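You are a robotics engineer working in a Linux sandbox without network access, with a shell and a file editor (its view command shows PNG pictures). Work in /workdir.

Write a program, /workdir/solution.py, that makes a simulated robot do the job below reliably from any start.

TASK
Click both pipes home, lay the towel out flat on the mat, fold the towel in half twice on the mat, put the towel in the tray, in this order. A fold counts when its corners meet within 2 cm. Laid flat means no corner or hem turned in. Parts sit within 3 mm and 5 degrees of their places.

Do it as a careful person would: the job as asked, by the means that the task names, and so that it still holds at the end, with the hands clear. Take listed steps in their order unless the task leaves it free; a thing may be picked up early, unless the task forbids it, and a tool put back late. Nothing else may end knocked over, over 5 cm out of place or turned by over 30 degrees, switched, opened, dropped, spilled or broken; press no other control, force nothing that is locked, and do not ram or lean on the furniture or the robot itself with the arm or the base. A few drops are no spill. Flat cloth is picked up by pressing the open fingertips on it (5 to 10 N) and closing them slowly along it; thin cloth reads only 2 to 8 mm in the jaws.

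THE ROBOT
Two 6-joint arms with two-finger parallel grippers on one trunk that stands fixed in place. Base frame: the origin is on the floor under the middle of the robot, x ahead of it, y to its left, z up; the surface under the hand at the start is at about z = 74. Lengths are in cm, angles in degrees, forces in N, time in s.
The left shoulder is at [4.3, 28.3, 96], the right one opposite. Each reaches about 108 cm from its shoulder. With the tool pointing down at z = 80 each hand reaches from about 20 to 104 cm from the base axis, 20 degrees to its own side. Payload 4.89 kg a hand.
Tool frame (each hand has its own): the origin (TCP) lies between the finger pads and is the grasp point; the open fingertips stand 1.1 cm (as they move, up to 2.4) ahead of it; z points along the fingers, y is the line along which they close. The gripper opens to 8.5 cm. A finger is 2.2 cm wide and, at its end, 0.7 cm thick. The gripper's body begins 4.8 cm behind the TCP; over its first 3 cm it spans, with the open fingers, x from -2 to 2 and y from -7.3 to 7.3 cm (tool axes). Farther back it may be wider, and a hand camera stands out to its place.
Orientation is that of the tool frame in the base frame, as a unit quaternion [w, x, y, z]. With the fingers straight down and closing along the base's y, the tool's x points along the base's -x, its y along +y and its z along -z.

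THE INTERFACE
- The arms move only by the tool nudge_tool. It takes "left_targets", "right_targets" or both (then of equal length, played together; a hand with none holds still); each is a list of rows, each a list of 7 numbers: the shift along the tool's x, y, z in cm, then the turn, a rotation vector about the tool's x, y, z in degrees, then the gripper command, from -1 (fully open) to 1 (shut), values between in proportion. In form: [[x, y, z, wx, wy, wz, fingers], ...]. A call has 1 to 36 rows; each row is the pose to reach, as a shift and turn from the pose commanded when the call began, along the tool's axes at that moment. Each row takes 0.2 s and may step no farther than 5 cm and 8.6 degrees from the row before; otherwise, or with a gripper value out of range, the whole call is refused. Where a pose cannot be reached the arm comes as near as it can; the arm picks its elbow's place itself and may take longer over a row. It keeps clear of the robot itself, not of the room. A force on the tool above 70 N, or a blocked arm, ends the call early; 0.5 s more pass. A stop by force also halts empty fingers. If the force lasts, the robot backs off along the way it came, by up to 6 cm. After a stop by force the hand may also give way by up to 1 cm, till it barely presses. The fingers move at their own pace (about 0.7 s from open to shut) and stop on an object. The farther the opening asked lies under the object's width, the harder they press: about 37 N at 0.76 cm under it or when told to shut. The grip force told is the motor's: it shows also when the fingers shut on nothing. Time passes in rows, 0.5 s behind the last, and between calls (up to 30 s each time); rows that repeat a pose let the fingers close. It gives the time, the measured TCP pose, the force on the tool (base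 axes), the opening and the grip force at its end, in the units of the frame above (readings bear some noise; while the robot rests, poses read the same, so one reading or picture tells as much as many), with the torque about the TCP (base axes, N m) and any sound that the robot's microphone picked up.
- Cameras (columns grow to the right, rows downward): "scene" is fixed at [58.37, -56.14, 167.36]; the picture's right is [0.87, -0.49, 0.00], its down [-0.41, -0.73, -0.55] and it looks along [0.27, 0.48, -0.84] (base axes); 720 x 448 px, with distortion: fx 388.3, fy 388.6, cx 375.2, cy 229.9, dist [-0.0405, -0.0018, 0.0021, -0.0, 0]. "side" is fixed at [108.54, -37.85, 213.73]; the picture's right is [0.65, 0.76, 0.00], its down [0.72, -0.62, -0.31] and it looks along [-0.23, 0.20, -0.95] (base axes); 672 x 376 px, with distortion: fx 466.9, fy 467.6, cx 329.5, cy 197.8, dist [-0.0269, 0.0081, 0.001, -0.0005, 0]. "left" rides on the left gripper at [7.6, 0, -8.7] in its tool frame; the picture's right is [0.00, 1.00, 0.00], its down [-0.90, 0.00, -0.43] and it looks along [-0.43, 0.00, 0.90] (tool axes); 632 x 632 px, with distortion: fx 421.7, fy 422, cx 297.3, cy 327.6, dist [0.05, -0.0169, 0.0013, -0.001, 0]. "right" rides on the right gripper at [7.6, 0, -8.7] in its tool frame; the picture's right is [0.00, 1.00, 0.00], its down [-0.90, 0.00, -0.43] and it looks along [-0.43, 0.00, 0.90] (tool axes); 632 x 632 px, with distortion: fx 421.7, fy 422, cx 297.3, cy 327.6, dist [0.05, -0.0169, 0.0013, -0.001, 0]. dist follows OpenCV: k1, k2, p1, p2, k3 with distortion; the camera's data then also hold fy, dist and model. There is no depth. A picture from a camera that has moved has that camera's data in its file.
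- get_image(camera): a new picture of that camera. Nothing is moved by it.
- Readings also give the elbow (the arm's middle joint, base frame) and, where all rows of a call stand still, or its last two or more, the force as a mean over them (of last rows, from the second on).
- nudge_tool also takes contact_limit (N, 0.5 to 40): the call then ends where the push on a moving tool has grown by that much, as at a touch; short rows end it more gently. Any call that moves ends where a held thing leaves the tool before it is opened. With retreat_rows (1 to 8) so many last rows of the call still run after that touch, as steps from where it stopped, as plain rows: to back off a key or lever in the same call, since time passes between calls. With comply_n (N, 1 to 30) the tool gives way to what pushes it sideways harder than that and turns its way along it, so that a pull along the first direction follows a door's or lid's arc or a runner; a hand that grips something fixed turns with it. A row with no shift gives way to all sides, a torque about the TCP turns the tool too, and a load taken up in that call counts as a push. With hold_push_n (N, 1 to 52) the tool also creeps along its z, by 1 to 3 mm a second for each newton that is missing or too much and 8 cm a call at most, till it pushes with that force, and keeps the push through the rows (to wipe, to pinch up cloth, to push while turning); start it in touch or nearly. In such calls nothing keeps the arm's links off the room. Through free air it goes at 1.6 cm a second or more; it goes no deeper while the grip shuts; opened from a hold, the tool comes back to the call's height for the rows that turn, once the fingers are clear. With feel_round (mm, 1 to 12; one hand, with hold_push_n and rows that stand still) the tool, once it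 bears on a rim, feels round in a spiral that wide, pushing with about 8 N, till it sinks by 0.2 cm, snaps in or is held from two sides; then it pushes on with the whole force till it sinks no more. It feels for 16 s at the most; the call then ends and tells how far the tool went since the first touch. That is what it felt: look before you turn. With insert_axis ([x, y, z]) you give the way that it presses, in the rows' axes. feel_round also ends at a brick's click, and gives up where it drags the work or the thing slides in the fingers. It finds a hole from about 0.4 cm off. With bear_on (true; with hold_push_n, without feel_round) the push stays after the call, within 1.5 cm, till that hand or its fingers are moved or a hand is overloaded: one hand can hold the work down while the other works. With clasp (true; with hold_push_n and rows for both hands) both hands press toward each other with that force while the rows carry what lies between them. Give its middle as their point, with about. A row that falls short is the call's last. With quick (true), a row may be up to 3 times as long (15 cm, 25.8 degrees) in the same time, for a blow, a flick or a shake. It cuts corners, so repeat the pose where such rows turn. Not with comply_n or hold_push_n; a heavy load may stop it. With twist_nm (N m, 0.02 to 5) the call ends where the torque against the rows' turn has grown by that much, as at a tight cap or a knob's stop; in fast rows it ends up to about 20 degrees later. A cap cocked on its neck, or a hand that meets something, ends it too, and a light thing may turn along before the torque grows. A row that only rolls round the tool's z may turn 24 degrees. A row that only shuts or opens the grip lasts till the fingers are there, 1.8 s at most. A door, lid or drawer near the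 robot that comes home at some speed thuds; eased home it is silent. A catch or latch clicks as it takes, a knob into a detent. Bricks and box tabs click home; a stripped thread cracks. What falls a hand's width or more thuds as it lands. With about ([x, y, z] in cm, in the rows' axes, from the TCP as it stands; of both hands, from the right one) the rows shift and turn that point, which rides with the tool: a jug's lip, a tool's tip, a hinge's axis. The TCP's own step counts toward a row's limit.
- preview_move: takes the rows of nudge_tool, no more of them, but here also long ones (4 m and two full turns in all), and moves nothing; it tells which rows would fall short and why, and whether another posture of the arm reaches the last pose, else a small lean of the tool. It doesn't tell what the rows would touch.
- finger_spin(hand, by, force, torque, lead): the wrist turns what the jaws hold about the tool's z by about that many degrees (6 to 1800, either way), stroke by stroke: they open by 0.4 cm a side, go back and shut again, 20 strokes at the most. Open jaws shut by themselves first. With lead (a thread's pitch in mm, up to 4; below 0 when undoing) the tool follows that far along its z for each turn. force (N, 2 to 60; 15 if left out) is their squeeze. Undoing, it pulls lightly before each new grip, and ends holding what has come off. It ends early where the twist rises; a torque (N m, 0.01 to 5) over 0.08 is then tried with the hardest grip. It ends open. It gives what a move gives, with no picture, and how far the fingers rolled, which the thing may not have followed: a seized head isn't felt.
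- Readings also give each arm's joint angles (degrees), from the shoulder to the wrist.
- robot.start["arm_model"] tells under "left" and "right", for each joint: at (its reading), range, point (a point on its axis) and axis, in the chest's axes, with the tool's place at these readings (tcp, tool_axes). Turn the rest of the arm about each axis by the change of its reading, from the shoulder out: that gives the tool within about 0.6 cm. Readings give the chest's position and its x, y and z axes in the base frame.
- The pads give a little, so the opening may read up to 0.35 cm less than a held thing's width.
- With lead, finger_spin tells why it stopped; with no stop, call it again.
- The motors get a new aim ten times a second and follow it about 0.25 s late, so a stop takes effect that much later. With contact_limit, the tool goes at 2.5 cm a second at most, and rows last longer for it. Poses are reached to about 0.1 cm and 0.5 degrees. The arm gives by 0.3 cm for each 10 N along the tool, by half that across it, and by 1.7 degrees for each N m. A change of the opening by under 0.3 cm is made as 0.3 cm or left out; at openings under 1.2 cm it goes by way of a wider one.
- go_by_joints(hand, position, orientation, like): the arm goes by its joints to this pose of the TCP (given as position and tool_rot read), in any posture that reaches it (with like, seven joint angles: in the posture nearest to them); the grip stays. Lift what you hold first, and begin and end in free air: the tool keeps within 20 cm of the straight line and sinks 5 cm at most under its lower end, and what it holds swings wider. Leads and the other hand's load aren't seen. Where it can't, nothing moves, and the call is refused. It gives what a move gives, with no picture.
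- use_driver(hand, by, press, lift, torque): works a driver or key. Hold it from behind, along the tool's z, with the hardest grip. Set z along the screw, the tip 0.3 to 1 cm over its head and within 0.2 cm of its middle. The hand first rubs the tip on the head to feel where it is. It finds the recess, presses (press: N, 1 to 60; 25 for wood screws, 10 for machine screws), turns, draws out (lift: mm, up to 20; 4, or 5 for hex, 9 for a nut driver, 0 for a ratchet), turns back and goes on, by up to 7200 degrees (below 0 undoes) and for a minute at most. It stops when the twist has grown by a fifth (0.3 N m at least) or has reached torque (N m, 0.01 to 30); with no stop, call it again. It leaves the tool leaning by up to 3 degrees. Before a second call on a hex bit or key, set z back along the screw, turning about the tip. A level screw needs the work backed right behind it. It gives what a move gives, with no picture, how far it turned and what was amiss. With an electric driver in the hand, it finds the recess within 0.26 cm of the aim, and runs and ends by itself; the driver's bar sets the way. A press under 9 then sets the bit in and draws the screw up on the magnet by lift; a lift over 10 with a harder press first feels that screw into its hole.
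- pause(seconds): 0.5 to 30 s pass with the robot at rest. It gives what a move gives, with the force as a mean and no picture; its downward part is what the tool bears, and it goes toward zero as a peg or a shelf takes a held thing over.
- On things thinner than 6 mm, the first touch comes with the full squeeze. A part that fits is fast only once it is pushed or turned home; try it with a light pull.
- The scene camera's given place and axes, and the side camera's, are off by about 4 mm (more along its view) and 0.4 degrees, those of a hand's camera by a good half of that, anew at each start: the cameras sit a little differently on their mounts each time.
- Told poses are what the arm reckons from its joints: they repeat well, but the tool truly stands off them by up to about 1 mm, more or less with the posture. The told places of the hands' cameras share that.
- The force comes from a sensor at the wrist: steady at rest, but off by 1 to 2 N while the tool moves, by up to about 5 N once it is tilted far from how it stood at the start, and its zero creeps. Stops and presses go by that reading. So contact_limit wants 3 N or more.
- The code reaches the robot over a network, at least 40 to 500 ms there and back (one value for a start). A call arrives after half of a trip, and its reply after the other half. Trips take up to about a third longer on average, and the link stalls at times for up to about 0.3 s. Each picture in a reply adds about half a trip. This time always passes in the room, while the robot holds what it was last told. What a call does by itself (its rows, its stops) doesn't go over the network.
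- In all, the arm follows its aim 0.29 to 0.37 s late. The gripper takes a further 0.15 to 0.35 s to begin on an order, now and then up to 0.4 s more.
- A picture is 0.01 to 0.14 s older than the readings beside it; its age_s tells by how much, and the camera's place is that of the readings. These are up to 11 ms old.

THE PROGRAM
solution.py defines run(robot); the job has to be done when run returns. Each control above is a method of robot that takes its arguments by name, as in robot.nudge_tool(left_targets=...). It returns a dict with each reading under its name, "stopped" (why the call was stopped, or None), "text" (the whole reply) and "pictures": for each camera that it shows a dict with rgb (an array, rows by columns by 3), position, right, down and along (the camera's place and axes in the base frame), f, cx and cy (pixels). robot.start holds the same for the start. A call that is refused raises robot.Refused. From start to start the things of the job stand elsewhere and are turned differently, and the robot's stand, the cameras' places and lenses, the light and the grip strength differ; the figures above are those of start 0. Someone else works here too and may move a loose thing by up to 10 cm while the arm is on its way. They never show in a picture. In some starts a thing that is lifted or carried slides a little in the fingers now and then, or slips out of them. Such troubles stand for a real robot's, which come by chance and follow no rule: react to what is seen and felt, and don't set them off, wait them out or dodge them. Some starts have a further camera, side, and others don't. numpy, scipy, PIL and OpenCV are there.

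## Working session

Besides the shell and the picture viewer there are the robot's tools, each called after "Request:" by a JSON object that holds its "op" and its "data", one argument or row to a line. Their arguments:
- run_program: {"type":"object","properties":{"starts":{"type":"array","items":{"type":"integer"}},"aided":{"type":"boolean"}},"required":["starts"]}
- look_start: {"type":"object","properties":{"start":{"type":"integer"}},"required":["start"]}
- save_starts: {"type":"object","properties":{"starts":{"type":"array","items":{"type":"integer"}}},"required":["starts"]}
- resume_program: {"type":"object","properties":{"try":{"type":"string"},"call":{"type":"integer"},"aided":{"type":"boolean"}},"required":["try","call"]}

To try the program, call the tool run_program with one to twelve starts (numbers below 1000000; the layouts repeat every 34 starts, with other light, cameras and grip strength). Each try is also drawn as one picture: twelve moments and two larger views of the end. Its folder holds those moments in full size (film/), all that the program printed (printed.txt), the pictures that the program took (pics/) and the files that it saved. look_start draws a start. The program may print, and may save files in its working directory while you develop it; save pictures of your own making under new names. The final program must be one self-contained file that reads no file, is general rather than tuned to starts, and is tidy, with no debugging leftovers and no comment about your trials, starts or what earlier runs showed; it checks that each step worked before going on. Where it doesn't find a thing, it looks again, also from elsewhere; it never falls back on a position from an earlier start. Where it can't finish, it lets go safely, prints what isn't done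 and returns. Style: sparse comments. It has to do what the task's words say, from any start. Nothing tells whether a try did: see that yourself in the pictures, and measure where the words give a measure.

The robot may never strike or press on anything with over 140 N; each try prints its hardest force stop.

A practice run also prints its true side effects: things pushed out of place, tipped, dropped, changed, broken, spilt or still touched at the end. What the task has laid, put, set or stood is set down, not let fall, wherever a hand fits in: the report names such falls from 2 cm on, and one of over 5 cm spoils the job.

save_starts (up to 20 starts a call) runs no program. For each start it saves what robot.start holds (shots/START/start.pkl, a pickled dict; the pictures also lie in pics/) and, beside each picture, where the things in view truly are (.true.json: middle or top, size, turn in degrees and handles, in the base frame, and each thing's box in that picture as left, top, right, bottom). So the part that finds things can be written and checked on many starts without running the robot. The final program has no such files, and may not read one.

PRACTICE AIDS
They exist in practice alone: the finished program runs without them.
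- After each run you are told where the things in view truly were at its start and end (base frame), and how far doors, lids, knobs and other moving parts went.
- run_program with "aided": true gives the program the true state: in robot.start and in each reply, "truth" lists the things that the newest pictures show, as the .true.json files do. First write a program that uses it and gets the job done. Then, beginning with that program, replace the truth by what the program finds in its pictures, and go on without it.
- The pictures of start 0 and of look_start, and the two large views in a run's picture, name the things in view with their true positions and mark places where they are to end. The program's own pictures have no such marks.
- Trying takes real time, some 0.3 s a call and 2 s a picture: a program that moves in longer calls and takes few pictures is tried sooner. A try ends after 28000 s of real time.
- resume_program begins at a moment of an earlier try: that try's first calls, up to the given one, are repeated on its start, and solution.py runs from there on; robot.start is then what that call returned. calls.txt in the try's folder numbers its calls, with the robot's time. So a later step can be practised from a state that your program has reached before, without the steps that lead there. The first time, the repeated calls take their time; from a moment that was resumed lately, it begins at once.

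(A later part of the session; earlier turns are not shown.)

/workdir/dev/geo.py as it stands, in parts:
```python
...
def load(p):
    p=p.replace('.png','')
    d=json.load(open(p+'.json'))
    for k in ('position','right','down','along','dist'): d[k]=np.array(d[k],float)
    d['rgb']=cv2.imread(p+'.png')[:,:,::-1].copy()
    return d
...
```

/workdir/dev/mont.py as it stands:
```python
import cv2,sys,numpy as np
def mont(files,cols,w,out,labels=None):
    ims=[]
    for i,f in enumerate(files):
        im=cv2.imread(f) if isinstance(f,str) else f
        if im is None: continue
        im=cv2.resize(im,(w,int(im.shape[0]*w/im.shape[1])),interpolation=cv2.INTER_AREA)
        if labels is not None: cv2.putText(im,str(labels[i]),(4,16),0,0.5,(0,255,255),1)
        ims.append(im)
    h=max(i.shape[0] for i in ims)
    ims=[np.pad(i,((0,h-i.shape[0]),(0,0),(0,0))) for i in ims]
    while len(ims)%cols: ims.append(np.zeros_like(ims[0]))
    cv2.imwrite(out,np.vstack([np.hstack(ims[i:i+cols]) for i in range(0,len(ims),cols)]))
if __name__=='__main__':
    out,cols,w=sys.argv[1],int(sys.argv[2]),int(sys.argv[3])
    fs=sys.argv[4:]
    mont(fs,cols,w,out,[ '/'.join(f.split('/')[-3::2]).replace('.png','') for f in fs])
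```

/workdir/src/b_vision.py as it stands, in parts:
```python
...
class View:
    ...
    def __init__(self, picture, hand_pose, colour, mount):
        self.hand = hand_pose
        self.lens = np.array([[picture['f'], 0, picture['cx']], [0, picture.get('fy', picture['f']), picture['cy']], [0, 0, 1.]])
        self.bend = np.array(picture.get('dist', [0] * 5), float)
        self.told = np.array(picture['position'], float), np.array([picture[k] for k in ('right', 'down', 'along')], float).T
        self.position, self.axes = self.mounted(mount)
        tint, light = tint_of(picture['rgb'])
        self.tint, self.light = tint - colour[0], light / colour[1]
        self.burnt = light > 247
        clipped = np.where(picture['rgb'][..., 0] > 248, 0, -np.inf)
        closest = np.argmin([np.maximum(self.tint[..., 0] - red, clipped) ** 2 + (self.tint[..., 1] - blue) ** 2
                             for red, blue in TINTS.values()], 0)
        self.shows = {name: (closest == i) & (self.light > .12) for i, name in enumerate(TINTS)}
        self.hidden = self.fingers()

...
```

```bash
cd /workdir && for s in 174 175; do echo "== $s"; ls runs/100_start$s; grep -vE "PUSHROWS|HEARD|^ pipe|^ socket|^gripped|^lifted|^over|^touch|^pushed|^felt" runs/100_start$s/log.txt | sed -n '/lay out/,$p' | cut -c1-260 | head -90; done
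```

```text
== 174
calls.txt
film
film.png
log.txt
pics
printed.txt
solution.py
# lay out 0 rank 31.0 area 272 across [ 7. 23.]
   blob [138.6 145. ] 5381 0.018 0.33 False
   blob [76.2 35. ] 305 0.072 0.93 False
 corner right [80.1 20.9] (array([79.9, 20.9]), 85, {'left': np.float64(12.200000000000001), 'right': np.float64(9.200000000000001)})
pinched t 92.8 | r [77.65, 23.0, 75.84] F[-0.4, 1.4, -0.4] w0.15  
      TRUTH 94.7 towel ([[74.4, 43.0, 74.1], [81.9, 38.4, 74.1], [78.6, 21.0, 75.5], [66.4, 36.3, 74.2]], 'top', 79.8, 'D', [8.8, 17.8, 19.6, 10.4, 22.4, 15.6])
   blob [100.   66.8] 53 0.0 0.05 False
   blob [78.1 34. ] 290 0.129 0.99 False
 corner left [66.6 36.2] (array([66.6, 36.4]), 27, {'left': np.float64(3.7), 'right': np.float64(10.5)})
taut t 105.8 | l [68.21, 36.09, 74.16] F[0.3, -2.4, 7.2] w0.0 | r [77.95, 12.26, 77.93] F[-1.2, 2.7, 0.0] w0.15  stopped in row 15 (right hand): the force on the tool changed by as much as was asked; the commanded pose now lies on the row's line, as far along 
      TRUTH 109.4 towel ([[76.6, 42.2, 74.1], [82.3, 36.7, 74.1], [78.1, 11.7, 76.3], [66.5, 36.1, 74.3]], 'top', 79.1, 'D', [7.9, 25.4, 27.1, 11.8, 30.6, 15.8])
   blob [99.9 66.7] 52 0.0 0.05 False
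   blob [77.9 32.8] 295 0.125 0.99 False
 corner left [66.6 36.4] (array([66.7, 36.3]), 28, {'left': np.float64(14.200000000000001), 'right': np.float64(11.700000000000001)})
pinched t 119.1 | l [69.13, 34.77, 75.78] F[-0.1, -2.0, 0.0] w0.2 | r [77.2, 14.14, 76.49] F[-1.0, 3.5, 0.0] w0.15  
carried t 123.3  
span 22.1
carried t 128.7  
carried t 133.3 | l [67.62, 12.61, 75.39] F[-0.8, 0.7, 0.9] w0.2 | r [67.52, -9.3, 75.39] F[2.3, -0.4, -0.9] w0.15  
      TRUTH 143.6 towel ([[92.1, 17.7, 74.8], [94.1, -10.9, 74.4], [64.8, -12.6, 74.4], [66.3, 14.6, 74.4]], 'top', 77.1, 'D', [28.7, 29.3, 27.2, 26.0, 40.8, 37.7])
   blob [121.5 -15.5] 1017 0.002 0.99 False
   blob [79.4  2.3] 766 0.105 1.0 True
measure [[65.1, 14.0], [65.2, -13.1], [93.8, -11.4], [93.4, 15.8]] sides [27.1 28.7 27.2 28.3] diag 38.3 40.4 strays [1.3 1.5] area 766
stretched t 153.0 | l [65.24, 13.96, 74.51] F[-0.5, -0.6, 4.5] w0.0 | r [93.74, -11.15, 74.49] F[-0.2, 1.2, 2.4] w0.0  
      TRUTH 158.5 towel ([[93.2, 17.7, 74.7], [95.0, -11.5, 74.4], [65.4, -12.9, 74.4], [65.3, 15.7, 74.4]], 'top', 75.2, 'D', [29.3, 29.6, 28.6, 28.0, 41.3, 40.3])
   blob [121.9 -13.8] 1016 0.002 0.99 False
   blob [79.3  2.1] 834 0.111 1.0 True
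measure [[63.9, 15.9], [65.8, -13.1], [94.7, -11.8], [92.8, 17.0]] sides [29.1 28.9 28.8 28.9] diag 41.4 40.4 strays [1.3 0.4] area 834
stretched t 169.7 | l [92.19, 16.04, 74.49] F[-1.7, -0.5, 4.6] w0.0 | r [66.5, -12.35, 74.43] F[0.9, 0.7, 3.1] w0.0  
      TRUTH 175.4 towel ([[93.6, 18.0, 74.7], [94.7, -11.4, 74.4], [65.1, -13.2, 74.4], [65.5, 15.7, 74.4]], 'top', 75.3, 'D', [29.4, 29.7, 28.9, 28.2, 42.3, 39.8])
   blob [121.6 -15.3] 1016 0.002 0.99 False
   blob [79.3  2.1] 842 0.108 0.99 True
measure [[64.1, 15.7], [65.4, -13.3], [94.4, -11.6], [93.1, 17.4]] sides [29.  29.  29.1 29. ] diag 40.8 41.4 strays [1.3 0.2] area 842
measure [[64.1, 15.7], [65.4, -13.3], [94.4, -11.6], [93.1, 17.4]] sides [29.  29.  29.1 29. ] diag 40.8 41.4 strays [1.3 0.2] area 842
   pair [ 65.2 -13.3] [ 94.5 -11.5] hem 29 wind 0 doubt 1 2 rank 50
   pair [ 94.5 -11.5] [93.3 17.7] hem 29 wind 8 doubt 2 4 rank 47
# lay out 1 rank inf area 842 across [28. 31.]
   blob [105.8 -13.5] 238 0.0 1.0 False
   blob [79.5 -0.6] 474 0.095 1.0 False
 corner right [ 65.4 -13.3] (array([ 65.2, -13.4]), 4, {'left': 29.0, 'right': np.float64(17.1)})
pinched t 190.1 | r [66.91, -10.84, 76.1] F[1.7, -0.5, -1.2] w0.15  
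      TRUTH 192.6 towel ([[92.9, 17.3, 74.7], [93.5, -12.1, 74.4], [65.5, -10.8, 75.6], [64.9, 14.5, 74.4]], 'top', 76.7, 'D', [29.4, 28.1, 25.3, 28.1, 39.3, 39.1])
   blob [106.1  -2.2] 61 0.0 1.0 False
   blob [78.9  6. ] 457 0.108 0.99 False
 corner left [64.9 14.6] (array([64.3, 14.3]), -3, {'left': np.float64(13.600000000000001), 'right': np.float64(2.8000000000000003)})
pinched t 201.7 | l [65.74, 11.84, 76.16] F[-0.8, 0.6, -0.9] w0.0 | r [66.92, -10.81, 76.09] F[1.8, -0.4, -1.0] w0.15  
      TRUTH 203.1 towel ([[92.7, 17.4, 74.7], [93.5, -12.1, 74.4], [65.5, -10.8, 75.6], [64.9, 13.8, 74.4]], 'top', 76.7, 'D', [29.5, 28.1, 24.6, 28.0, 39.2, 38.6])
   blob [104.9  -6.7] 86 0.0 1.0 False
   blob [79.   4.3] 551 0.111 0.99 False
 corner left [64.3 14.3] (array([64.2, 13.3]), 10, {'left': np.float64(15.100000000000001), 'right': np.float64(2.9000000000000004)})
pinched t 213.9 | l [65.73, 11.2, 76.1] F[-1.0, -0.3, -0.6] w0.0 | r [66.91, -10.81, 76.09] F[2.0, -0.2, -1.1] w0.15  
      TRUTH 224.5 towel ([[92.6, 17.4, 74.7], [93.6, -12.1, 74.4], [65.1, -12.2, 75.9], [64.8, 13.8, 74.4]], 'top', 76.0, 'D', [29.5, 28.5, 26.0, 28.0, 40.4, 38.7])
   blob [121.9 -13.8] 1018 0.001 0.99 False
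   blob [78.4  1.8] 813 0.11 0.99 True
measure [[63.2, 14.2], [65.3, -13.5], [93.5, -12.3], [92.4, 17.0]] sides [27.7 28.2 29.3 29.3] diag 40.2 40.7 strays [1.7 0.2] area 813
stretched t 234.3 | l [63.88, 13.61, 74.56] F[0.5, -0.9, 2.5] w0.0 | r [92.88, -11.65, 74.44] F[-1.0, 1.2, 4.5] w0.0  
      TRUTH 239.7 towel ([[92.4, 17.1, 74.7], [94.2, -12.4, 74.4], [64.7, -13.6, 74.9], [64.3, 14.1, 74.4]], 'top', 75.3, 'D', [29.6, 29.5, 27.7, 28.3, 41.3, 40.0])
   blob [121.7 -13.8] 1005 0.001 0.99 False
   blob [78.4  1.2] 848 0.111 1.0 True
measure [[62.7, 14.5], [65.0, -14.5], [94.0, -12.7], [92.0, 16.6]] sides [29.  29.  29.4 29.4] diag 41.4 41.2 strays [1.6 0.1] area 848
stretched t 250.3 | l [91.28, 15.67, 74.48] F[-1.3, -1.2, 5.6] w0.0 | r [65.87, -13.51, 74.43] F[1.2, 1.2, 3.4] w0.0  
      TRUTH 255.8 towel ([[92.8, 17.4, 74.7], [94.2, -12.1, 74.4], [64.9, -14.0, 74.4], [64.7, 14.3, 74.4]], 'top', 75.2, 'D', [29.5, 29.4, 28.3, 28.3, 42.0, 39.6])
   blob [121.7 -15.4] 1019 0.001 0.99 False
   blob [78.7  1.3] 841 0.113 0.99 True
measure [[63.3, 14.5], [65.1, -14.3], [94.0, -12.3], [92.3, 16.8]] sides [28.8 29.  29.2 29.1] diag 40.8 41.3 strays [1.5 0.2] area 841
measure [[63.3, 14.5], [65.1, -14.3], [94.0, -12.3], [92.3, 16.8]] sides [28.8 29.  29.2 29.1] diag 40.8 41.3 strays [1.5 0.2] area 841
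   pair [ 64.9 -14.4] [ 94.  -12.2] hem 29 wind 0 doubt 2 1 rank 50
   pair [ 94.  -12.2] [92.4 17. ] hem 29 wind 0 doubt 1 3 rank 49
# lay out 2 rank inf area 841 across [27. 31.]
   blob [106.  -13.7] 232 0.0 1.0 False
   blob [79.  -1.4] 474 0.097 1.0 False
 corner right [ 65.2 -14.2] (array([ 64.9, -14.3]), 2, {'left': 29.0, 'right': np.float64(16.8)})
pinched t 271.2 | r [66.63, -11.88, 76.0] F[2.2, -0.3, -1.3] w0.15  
      TRUTH 273.8 towel ([[92.1, 16.9, 74.7], [93.7, -12.6, 74.4], [64.8, -11.9, 75.6], [64.1, 13.4, 74.4]], 'top', 76.7, 'D', [29.5, 28.9, 25.3, 28.2, 39.7, 39.4])
   blob [106.3  -2.5] 71 0.0 1.0 False
   blob [78.4  5.1] 482 0.111 0.99 False
 corner left [64.  13.2] (array([63.4, 13. ]), 9, {'left': np.float64(14.4), 'right': np.float64(2.9000000000000004)})
pinched t 283.5 | l [64.95, 10.74, 76.17] F[-0.5, 0.4, -0.8] w0.0 | r [66.62, -11.91, 76.02] F[2.0, -0.1, -1.0] w0.15  
      TRUTH 284.9 towel ([[91.8, 17.0, 74.7], [93.7, -12.6, 74.4], [64.9, -11.9, 75.6], [64.0, 12.8, 74.4]], 'top', 76.7, 'D', [29.7, 28.8, 24.7, 28.1, 39.5, 39.1])
   blob [105.1  -5.4] 88 0.0 1.0 False
   blob [78.5  4.2] 523 0.107 0.99 False
 corner left [63.4 13. ] (array([63.3, 12.3]), 12, {'left': np.float64(14.5), 'right': np.float64(2.9000000000000004)})
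pinched t 294.6 | l [64.91, 10.25, 76.14] F[-0.6, 1.0, -0.6] w0.0 | r [66.61, -11.9, 76.02] F[1.9, -0.3, -0.9] w0.15  
      TRUTH 305.0 towel ([[91.7, 17.0, 74.7], [93.8, -12.5, 74.4], [64.5, -14.0, 74.4], [64.0, 12.7, 74.4]], 'top', 75.5, 'D', [29.6, 29.3, 26.7, 28.0, 41.2, 39.0])
   blob [121.7 -15.3] 1021 0.0 0.99 False
   blob [78.1  0.9] 824 0.111 1.0 True
measure [[62.3, 13.1], [65.3, -14.8], [93.7, -12.7], [91.4, 16.5]] sides [28.1 28.5 29.3 29.3] diag 40.6 40.9 strays [1.7 0.4] area 824
stretched t 315.3 | l [63.19, 12.42, 74.53] F[0.8, -0.9, 4.1] w0.0 | r [92.8, -11.97, 74.43] F[-0.3, 1.7, 3.9] w0.0  
      TRUTH 320.8 towel ([[91.6, 16.8, 74.7], [94.2, -12.7, 74.4], [64.7, -14.9, 74.4], [63.6, 13.0, 74.4]], 'top', 75.1, 'D', [29.6, 29.6, 27.9, 28.3, 41.6, 40.0])
   blob [121.7 -15.3] 1016 0.001 0.99 False
== 175
calls.txt
film
film.png
log.txt
pics
printed.txt
solution.py
# lay out 0 rank 31.0 area 275 across [ 7. 23.]
   blob [109.6 110.3] 3374 0.01 0.28 False
   blob [76.  34.9] 305 0.072 0.93 False
 corner right [80.1 20.8] (array([79.9, 21.1]), 85, {'left': np.float64(12.3), 'right': np.float64(9.200000000000001)})
pinched t 86.9 | r [77.59, 23.1, 75.69] F[-1.0, 0.6, -0.8] w0.19  
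      TRUTH 88.5 towel ([[74.4, 43.0, 74.1], [81.9, 38.4, 74.1], [78.4, 21.1, 75.0], [66.4, 36.4, 74.2]], 'top', 79.8, 'D', [8.8, 17.7, 19.5, 10.4, 22.3, 15.6])
   blob [99.5 67.3] 56 0.0 0.0 False
   blob [78.4 34. ] 296 0.131 0.99 False
 corner left [66.6 36.3] (array([66.6, 36.4]), 26, {'left': np.float64(3.9000000000000004), 'right': np.float64(10.600000000000001)})
taut t 99.0 | l [68.25, 35.96, 74.12] F[0.4, -1.7, 6.7] w0.0 | r [77.2, 13.84, 77.97] F[-1.8, 0.8, -0.7] w0.19  stopped in row 11 (right hand): the force on the tool changed by as much as was asked; the commanded pose now lies on the row's line, as far along a
      TRUTH 102.1 towel ([[76.4, 42.6, 74.1], [82.2, 37.2, 74.1], [77.1, 13.3, 75.8], [66.2, 36.5, 74.2]], 'top', 79.2, 'D', [7.9, 24.5, 25.7, 11.9, 29.4, 16.0])
   blob [100.1  67. ] 50 0.0 0.01 False
   blob [77.8 32.9] 299 0.126 0.99 False
 corner left [66.6 36.4] (array([66.4, 36.5]), 21, {'left': np.float64(14.5), 'right': np.float64(11.700000000000001)})
pinched t 115.9 | l [68.77, 34.71, 75.82] F[-0.1, -0.2, -0.9] w0.15 | r [76.48, 15.71, 76.46] F[-1.4, 0.3, -0.7] w0.19  
carried t 120.0  
span 20.9
carried t 125.8  
carried t 130.3 | l [67.5, 12.08, 75.46] F[0.6, -1.0, -0.7] w0.15 | r [67.64, -9.14, 75.45] F[0.6, 0.8, 1.3] w0.19  
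      TRUTH 139.8 towel ([[85.8, 14.7, 74.8], [94.4, -10.9, 74.4], [65.0, -12.7, 74.4], [66.5, 11.4, 74.8]], 'top', 77.5, 'D', [27.0, 29.5, 24.1, 19.6, 34.4, 35.7])
   blob [123.4 -16.6] 650 0.0 1.0 False
   blob [79.5  0.8] 697 0.103 1.0 True
measure [[64.7, 13.2], [65.7, -13.3], [94.2, -11.2], [92.7, 11.9]] sides [26.5 28.6 23.1 28. ] diag 38.3 36.9 strays [1.5 2.2] area 697
   pair [ 65.  -12.7] [ 94.2 -10.8] hem 29 wind 0 doubt 1 1 rank 51
   pair [ 94.2 -10.8] [85.9 14.6] hem 29 wind 20 doubt 1 3 rank 46
   pair [85.9 14.6] [65.1 13.4] hem 23 wind 49 doubt 3 5 rank 22
   pair [65.1 13.4] [ 65.  -12.7] hem 26 wind 3 doubt 5 1 rank 43
# lay out 1 rank inf area 697 across [-29.  23.]
   blob [107.5 -12.8] 172 0.0 1.0 False
   blob [79.9 -0.7] 475 0.094 0.99 False
 corner right [ 65.2 -12.5] (array([ 65. , -12.8]), -3, {'left': 29.0, 'right': np.float64(17.0)})
pinched t 153.7 | r [66.9, -10.52, 76.1] F[0.4, 0.0, 0.4] w0.25  
      TRUTH 156.1 towel ([[85.9, 14.5, 74.8], [93.5, -12.2, 74.4], [64.8, -10.4, 75.6], [65.8, 9.3, 74.8]], 'top', 77.4, 'D', [27.8, 28.8, 19.7, 20.8, 32.6, 35.1])
   blob [79.   3.4] 376 0.114 1.0 False
 corner left [65.2 12.9] (array([86.6, 14.4]), -42, {'left': np.float64(5.9), 'right': np.float64(10.700000000000001)})
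      TRUTH 163.5 towel ([[85.9, 14.5, 74.8], [93.5, -12.1, 74.4], [64.6, -13.1, 74.4], [65.7, 9.4, 74.8]], 'top', 77.4, 'D', [27.7, 28.9, 22.5, 20.8, 34.9, 35.1])
   blob [124.  -16.6] 674 0.0 1.0 False
   blob [78.6  0.2] 696 0.1 1.0 True
measure [[63.8, 11.4], [65.3, -14.4], [93.5, -12.3], [92.0, 11.8]] sides [25.9 28.2 24.1 28.3] diag 38.0 37.4 strays [1.9 2.5] area 696
   pair [ 64.9 -13.3] [ 93.4 -11.9] hem 29 wind 0 doubt 2 2 rank 48
   pair [ 93.4 -11.9] [85.9 14.4] hem 29 wind 20 doubt 2 3 rank 46
   pair [85.9 14.4] [64.  11.2] hem 24 wind 53 doubt 3 6 rank 23
   pair [64.  11.2] [ 64.9 -13.3] hem 24 wind 5 doubt 6 2 rank 40
# lay out 2 rank inf area 696 across [-29.  23.]
   blob [107.9 -12.6] 179 0.0 1.0 False
   blob [79.1 -1.4] 491 0.095 0.99 False
 corner right [ 65.  -13.1] (array([ 65.2, -13.5]), -4, {'left': 29.0, 'right': np.float64(1.8)})
pinched t 186.7 | r [66.65, -11.28, 76.22] F[0.7, 0.2, 0.3] w0.25  
      TRUTH 189.1 towel ([[85.9, 14.5, 74.8], [93.4, -12.3, 74.4], [64.4, -11.5, 75.3], [65.0, 8.0, 75.0]], 'top', 77.5, 'D', [27.8, 29.0, 19.5, 21.9, 33.7, 34.9])
   blob [78.5  2.5] 417 0.112 0.99 False
 corner left [64.1 11. ] (array([63.8,  9.9]), 11, {'left': np.float64(13.700000000000001), 'right': np.float64(21.0)})
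pinched t 202.0 | l [65.24, 7.66, 75.96] F[0.3, -2.2, -1.8] w0.4 | r [66.65, -11.2, 76.2] F[0.2, 1.5, 0.1] w0.25  
carried t 207.3  
   NOT ARRIVED 208.6 stopped in row 5 (left hand): the held thing left the tool; the commanded pose is now the measured one {'left': [-0.1, -2.5, 0.1], 'right': [0.1, 2.6, -0.0]}
span 20.5
carried t 209.6  
carried t 212.5  
carried t 227.4 | r [78.06, -14.35, 76.14] F[-1.1, 0.6, -0.1] w0.19  
      TRUTH 233.6 towel ([[87.8, 20.6, 75.0], [77.6, 8.3, 74.4], [75.7, -15.7, 74.4], [72.8, 4.5, 74.8]], 'top', 77.1, 'D', [16.0, 24.1, 20.4, 22.0, 38.3, 6.1])
   blob [124.1 -16.6] 666 0.0 1.0 False
   blob [80.5  2. ] 463 0.115 1.0 True
measure [[71.9, 32.1], [70.0, -2.5], [79.1, -20.5], [92.3, 15.2]] sides [34.7 20.1 38.1 26.5] diag 53.1 28.5 strays [18.4  1.1] area 463
# lay out 3 rank 0 area 463 across [12. 37.]
pinched t 248.5 | l [87.04, 17.14, 75.57] F[0.8, -0.3, -1.1] w0.15  
carried t 259.3 | l [78.17, 27.58, 76.03] F[0.1, -1.2, -1.3] w0.15  
      TRUTH 265.9 towel ([[75.8, 29.3, 75.0], [78.6, 5.5, 75.5], [86.2, 0.5, 74.6], [78.7, 4.3, 75.4]], 'top', 77.2, 'D', [24.0, 9.1, 8.4, 25.2, 30.6, 1.2])
   blob [123.8 -16.7] 663 0.0 1.0 False
   blob [82.7 14.4] 286 0.125 0.99 True
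   blob [82.9 14. ] 291 0.136 0.99 True
measure [[76.9, 30.3], [76.3, 1.7], [90.4, -0.4], [86.0, 22.7]] sides [28.6 14.2 23.5 11.9] diag 33.5 23.1 strays [1.9 1.9] area 291
   pair [89.6  0. ] [75.9 29.1] hem 36 wind 128 doubt 1 8 rank 12
   pair [75.9 29.1] [83.6 -1.4] hem 35 wind 138 doubt 8 12 rank 0
# lay out 4 rank -1.0 area 291 across [-13.  29.]
pinched t 284.8 | r [86.95, 2.44, 75.87] F[0.1, 0.1, -0.3] w0.37  
carried t 295.8 | r [77.99, -14.4, 76.11] F[-0.7, 0.3, -0.9] w0.37  
      TRUTH 302.1 towel ([[71.2, 13.2, 74.6], [72.3, 9.8, 74.5], [80.3, -12.8, 74.4], [74.3, -11.7, 74.6]], 'top', 77.2, 'D', [3.6, 24.0, 6.1, 25.1, 27.5, 21.6])
   blob [123.7 -16.9] 657 0.0 1.0 False
   blob [74.6 -2.1] 331 0.119 1.0 True
measure [[68.0, 13.5], [69.2, -14.2], [80.3, -17.9], [81.3, 11.5]] sides [27.7 11.7 29.5 13.4] diag 33.8 28.4 strays [3.3 1.3] area 331
   pair [ 73.7 -17.3] [81.4 10.9] hem 34 wind 81 doubt 4 4 rank 32
   pair [ 80.5 -16.9] [81.4 10.9] hem 28 wind 0 doubt 0 4 rank 48
   pair [71.2 13.1] [ 73.7 -17.3] hem 33 wind 164 doubt 1 4 rank 15
# lay out 5 rank 15.0 area 331 across [-8. 30.]
   NOT ARRIVED 321.4 stopped in row 3 (left hand): the held thing left the tool; the commanded pose is now the measured one {'left': [-0.0, -0.0, -0.5]}
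pinched t 321.4 | l [73.67, 10.21, 75.68] F[0.2, 0.0, -1.1] w0.0  stopped in row 3 (left hand): the held thing left the tool; the commanded pose is now the measured one
pinched t 337.9 | l [73.5, 10.31, 75.84] F[0.5, 0.0, -1.2] w0.25  
carried t 349.7 | l [78.19, 27.57, 76.13] F[0.3, -0.6, -1.5] w0.25  
      TRUTH 356.8 towel ([[81.4, 29.2, 74.1], [75.7, 12.7, 74.4], [81.0, -5.0, 74.5], [73.8, 7.5, 74.7]], 'top', 77.1, 'D', [17.5, 18.5, 14.4, 23.0, 34.2, 5.5])
   blob [123.8 -17. ] 664 0.0 1.0 False
   blob [78.8 12.3] 366 0.091 1.0 True
```

View /workdir/runs/100_start174/film.png

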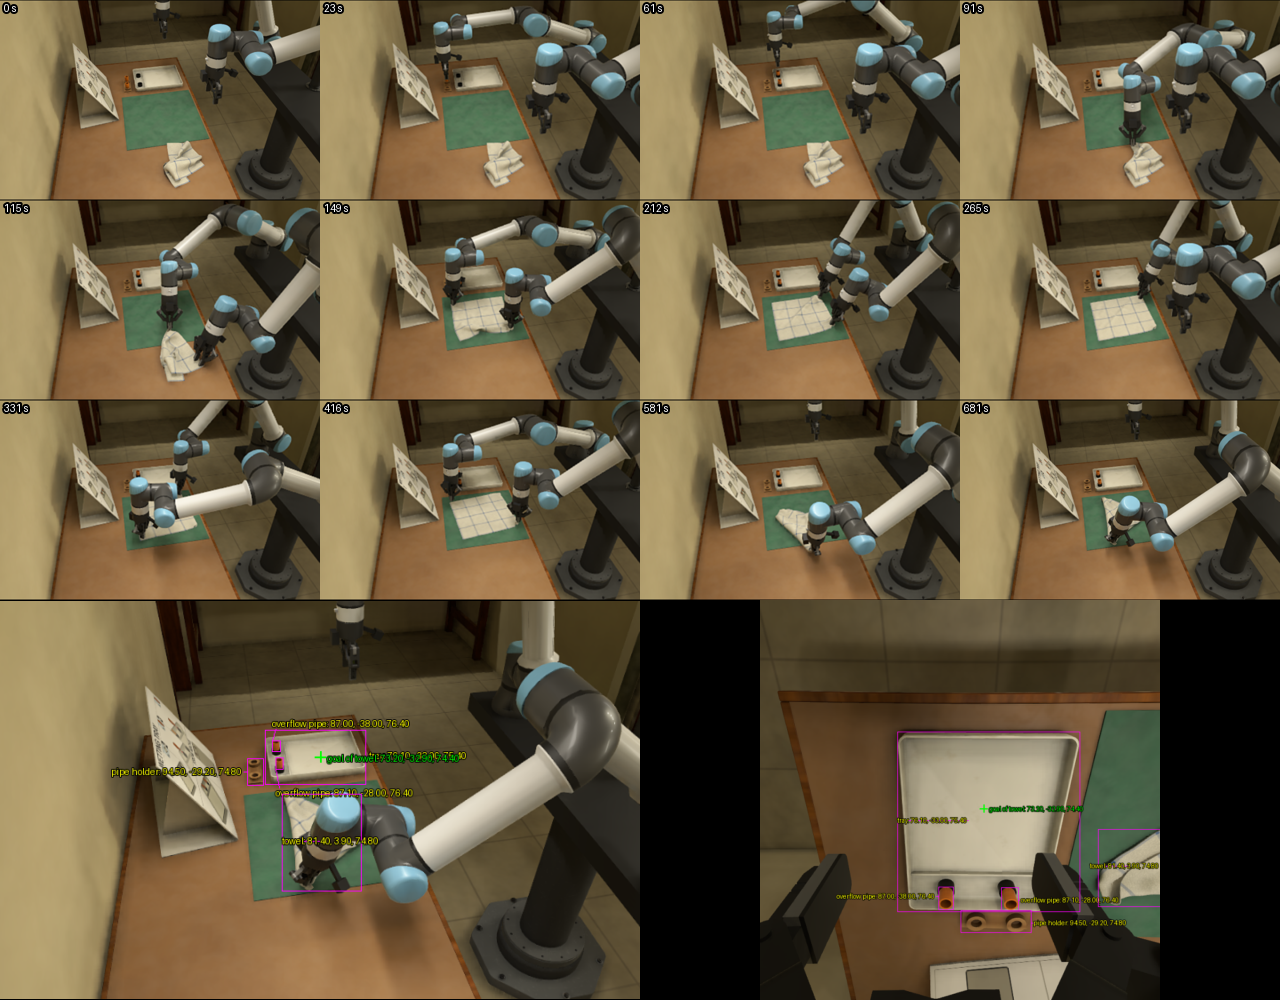

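```bash
cd /workdir && cat dev/pk.py; for s in 167 168 169 170 171 172 173 174 175 176 177 178; do echo "== $s: $(grep -E '^span' runs/100_start$s/log.txt | tr '\n' ' ') $(grep -E '^taut' runs/100_start$s/log.txt | head -1| cut -c1-110)"; grep -E "^pinched" runs/100_start$s/log.txt | sed -n 2p | cut -c1-130;  grep -E "^measure" runs/100_start$s/log.txt | head -1 | sed 's/.*sides/   sides/'; done; ls runs/100_start174/pics | head -50 | tr '\n' ' '
```

```text
"""pk.py run cols width idx,idx,... [starts]: pictures counted from the end of each try"""
import sys,glob,subprocess
fs=[]
for d in sorted(glob.glob(f'/workdir/runs/{sys.argv[1]}_start*')):
    if len(sys.argv)>5 and d.split('start')[-1] not in sys.argv[5:]: continue
    p=sorted(glob.glob(d+'/pics/*.png'))
    fs+=[p[int(i)] for i in sys.argv[4].split(',')]
subprocess.run(['python3','/workdir/dev/mont.py','/workdir/dev/m.png',sys.argv[2],sys.argv[3],*fs])
== 167: span 22.1 span 22.3  taut t 100.4 | l [68.17, 36.06, 74.18] F[0.5, 0.4, 5.8] w0.0 | r [78.18, 12.91, 78.01] F[-0.1, 1.7, -1.0] w0.1
pinched t 117.2 | l [69.18, 34.67, 75.92] F[-1.0, -0.7, -0.5] w0.2 | r [77.37, 14.8, 76.52] F[0.1, 1.2, -0.9] w0.15  
   sides [21.2 10.6 23.3 20.7] diag 27.8 25.4 strays [8.3 1.7] area 276
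== 168: span 22.2  taut t 110.1 | l [68.38, 35.88, 74.13] F[0.4, -2.3, 6.9] w0.0 | r [78.27, 12.57, 78.04] F[-0.4, 0.9, -0.9] w0.
pinched t 124.0 | l [69.38, 34.46, 75.95] F[0.9, -0.9, 0.4] w0.19 | r [77.46, 14.41, 76.52] F[-0.7, 0.6, -0.4] w0.16  
   sides [21.2 10.6 23.4 20.9] diag 28.0 25.3 strays [8.4 1.8] area 278
== 169: span 22.2  taut t 109.1 | l [68.17, 35.78, 74.13] F[0.3, -2.6, 5.4] w0.0 | r [77.7, 12.71, 78.0] F[-0.6, 1.8, 0.2] w0.15 
pinched t 127.0 | l [69.19, 34.45, 75.85] F[-0.2, -1.0, -0.2] w0.24 | r [77.0, 14.57, 76.52] F[0.3, -0.1, 0.3] w0.15  
   sides [21.  10.2 22.9 20.5] diag 27.1 25.4 strays [8.  1.7] area 269
== 170: span 22.1  taut t 105.8 | l [68.34, 35.86, 74.13] F[0.7, -3.2, 7.1] w0.0 | r [78.17, 13.1, 77.95] F[0.1, 2.3, -1.0] w0.15
pinched t 119.2 | l [69.49, 34.66, 75.82] F[-0.3, 0.2, -0.6] w0.19 | r [77.41, 15.0, 76.52] F[0.0, 1.9, 0.0] w0.15  
   sides [21.8 10.2 22.6 20.8] diag 27.8 25.1 strays [8.7 1.8] area 269
== 171: span 20.9  taut t 98.3 | l [68.04, 35.9, 74.14] F[1.0, -2.6, 7.6] w0.0 | r [77.35, 13.78, 78.0] F[-1.0, 1.6, 0.2] w0.21  
pinched t 111.8 | l [68.47, 34.96, 76.2] F[2.2, -2.6, 0.5] w0.17 | r [76.51, 15.69, 76.54] F[-2.1, 2.7, 0.6] w0.21  
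   sides [21.6 10.4 23.1 21. ] diag 28.0 25.4 strays [8.7 1.7] area 276
== 172: span 21.0  taut t 102.5 | l [68.58, 35.93, 74.15] F[0.8, -1.9, 6.9] w0.0 | r [77.64, 13.95, 77.99] F[-1.2, 1.1, 0.6] w0.2
pinched t 120.4 | l [69.54, 34.71, 75.77] F[0.9, 0.4, -1.3] w0.26 | r [76.87, 15.82, 76.48] F[-1.0, 0.0, 1.8] w0.26  
   sides [21.2 10.4 22.7 20.4] diag 27.5 25.0 strays [8.3 1.7] area 269
== 173: span 22.9  taut t 132.8 | l [67.98, 36.09, 74.16] F[-0.3, -1.7, 6.5] w0.0 | r [78.1, 12.82, 77.97] F[-0.6, 0.8, -1.4] w0.
pinched t 152.7 | l [68.93, 34.65, 75.85] F[-0.4, -0.3, -1.0] w0.21 | r [77.36, 14.71, 76.52] F[0.0, 1.0, -0.6] w0.17  
   sides [22.3 10.3 23.1 21.4] diag 28.6 25.4 strays [9.2 1.8] area 279
== 174: span 22.1 span 36.7  taut t 105.8 | l [68.21, 36.09, 74.16] F[0.3, -2.4, 7.2] w0.0 | r [77.95, 12.26, 77.93] F[-1.2, 2.7, 0.0] w0.1
pinched t 119.1 | l [69.13, 34.77, 75.78] F[-0.1, -2.0, 0.0] w0.2 | r [77.2, 14.14, 76.49] F[-1.0, 3.5, 0.0] w0.15  
   sides [21.1 10.5 23.1 20.6] diag 27.8 25.1 strays [8.4 1.7] area 272
== 175: span 20.9 span 20.5 span 30.8 span 31.0  taut t 99.0 | l [68.25, 35.96, 74.12] F[0.4, -1.7, 6.7] w0.0 | r [77.2, 13.84, 77.97] F[-1.8, 0.8, -0.7] w0.19
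pinched t 115.9 | l [68.77, 34.71, 75.82] F[-0.1, -0.2, -0.9] w0.15 | r [76.48, 15.71, 76.46] F[-1.4, 0.3, -0.7] w0.19  
   sides [21.6 10.6 23.  20.8] diag 28.2 25.1 strays [8.8 1.8] area 275
== 176: span 22.2  taut t 104.6 | l [67.81, 35.82, 74.15] F[0.2, -2.6, 7.1] w0.0 | r [77.77, 12.87, 78.04] F[-1.0, 1.9, 0.2] w0.1
pinched t 123.9 | l [68.61, 34.54, 75.79] F[-0.1, -1.7, -0.9] w0.16 | r [76.95, 14.7, 76.48] F[-1.2, 2.5, 0.9] w0.16  
   sides [21.4 10.4 23.  20.9] diag 27.8 25.3 strays [8.5 1.8] area 275
== 177: span 20.9 span 20.9 span 22.2  taut t 101.2 | l [67.98, 36.03, 74.09] F[0.5, -1.5, 7.2] w0.0 | r [77.61, 14.0, 78.05] F[0.7, 0.3, -0.5] w0.2 
pinched t 115.2 | l [68.57, 34.88, 75.8] F[0.1, -0.4, -1.3] w0.16 | r [76.81, 15.9, 76.54] F[0.5, 0.3, -0.7] w0.2  
   sides [21.3 10.6 23.2 20.8] diag 27.8 25.6 strays [8.3 1.7] area 277
== 178: span 22.1  taut t 103.8 | l [68.15, 35.79, 74.13] F[0.2, -2.9, 6.6] w0.0 | r [77.41, 12.99, 77.97] F[0.0, 2.7, 0.0] w0.15
pinched t 117.5 | l [68.89, 34.64, 75.77] F[0.1, -3.0, -1.7] w0.15 | r [76.69, 14.92, 76.49] F[-0.9, 2.8, 0.0] w0.15  
   sides [21.8 10.1 22.7 20.9] diag 27.7 25.3 strays [8.6 1.7] area 271
000_left.json 000_left.png 000_right.json 000_right.png 000_scene.json 000_scene.png 000_side.json 000_side.png 005_right.json 005_right.png 007_right.json 007_right.png 010_right.json 010_right.png 012_right.json 012_right.png 015_right.json 015_right.png 021_right.json 021_right.png 023_right.json 023_right.png 032_right.json 032_right.png 035_right.json 035_right.png 041_right.json 041_right.png 044_right.json 044_right.png 053_right.json 053_right.png 056_left.json 056_left.png 058_left.json 058_left.png 062_right.json 062_right.png 071_left.json 071_left.png 083_left.json 083_left.png 103_right.json 103_right.png 114_right.json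 114_right.png 124_right.json 124_right.png 128_right.json 128_right.png 
```

```bash
cd /workdir && cat dev/mont.py | head -20; cat > dev/after.py <<'E'
"""after.py run start...: the survey pictures that show the whole towel, cropped"""
import sys,glob,json,re,subprocess
import numpy as np, cv2
run=sys.argv[1]; tiles=[]
N=int(sys.argv[2])
for s in sys.argv[3:]:
    row=[]
    for p in sorted(glob.glob(f'/workdir/runs/{run}_start{s}/pics/*.png')):
        if p.endswith(('scene.png','side.png')) or int(p.split('/')[-1][:3])<85: continue
        j=json.load(open(p[:-3]+'json'))
        if j['position'][2]<110: continue
        im=cv2.imread(p)[60:460,100:500].copy()
        cv2.putText(im,s+' '+p.split('/')[-1][:3],(5,20),0,.7,(0,255,255),2)
        row.append(im)
    row=(row+[np.zeros((400,400,3),np.uint8)]*N)[:N]
    tiles.append(np.hstack(row))
cv2.imwrite('/workdir/dev/m.png',np.vstack(tiles))
E
python3 dev/after.py 100 4 167 174 175 177
```

```text
import cv2,sys,numpy as np
def mont(files,cols,w,out,labels=None):
    ims=[]
    for i,f in enumerate(files):
        im=cv2.imread(f) if isinstance(f,str) else f
        if im is None: continue
        im=cv2.resize(im,(w,int(im.shape[0]*w/im.shape[1])),interpolation=cv2.INTER_AREA)
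        if labels is not None: cv2.putText(im,str(labels[i]),(4,16),0,0.5,(0,255,255),1)
        ims.append(im)
    h=max(i.shape[0] for i in ims)
    ims=[np.pad(i,((0,h-i.shape[0]),(0,0),(0,0))) for i in ims]
    while len(ims)%cols: ims.append(np.zeros_like(ims[0]))
    cv2.imwrite(out,np.vstack([np.hstack(ims[i:i+cols]) for i in range(0,len(ims),cols)]))
if __name__=='__main__':
    out,cols,w=sys.argv[1],int(sys.argv[2]),int(sys.argv[3])
    fs=sys.argv[4:]
    mont(fs,cols,w,out,[ '/'.join(f.split('/')[-3::2]).replace('.png','') for f in fs])
```

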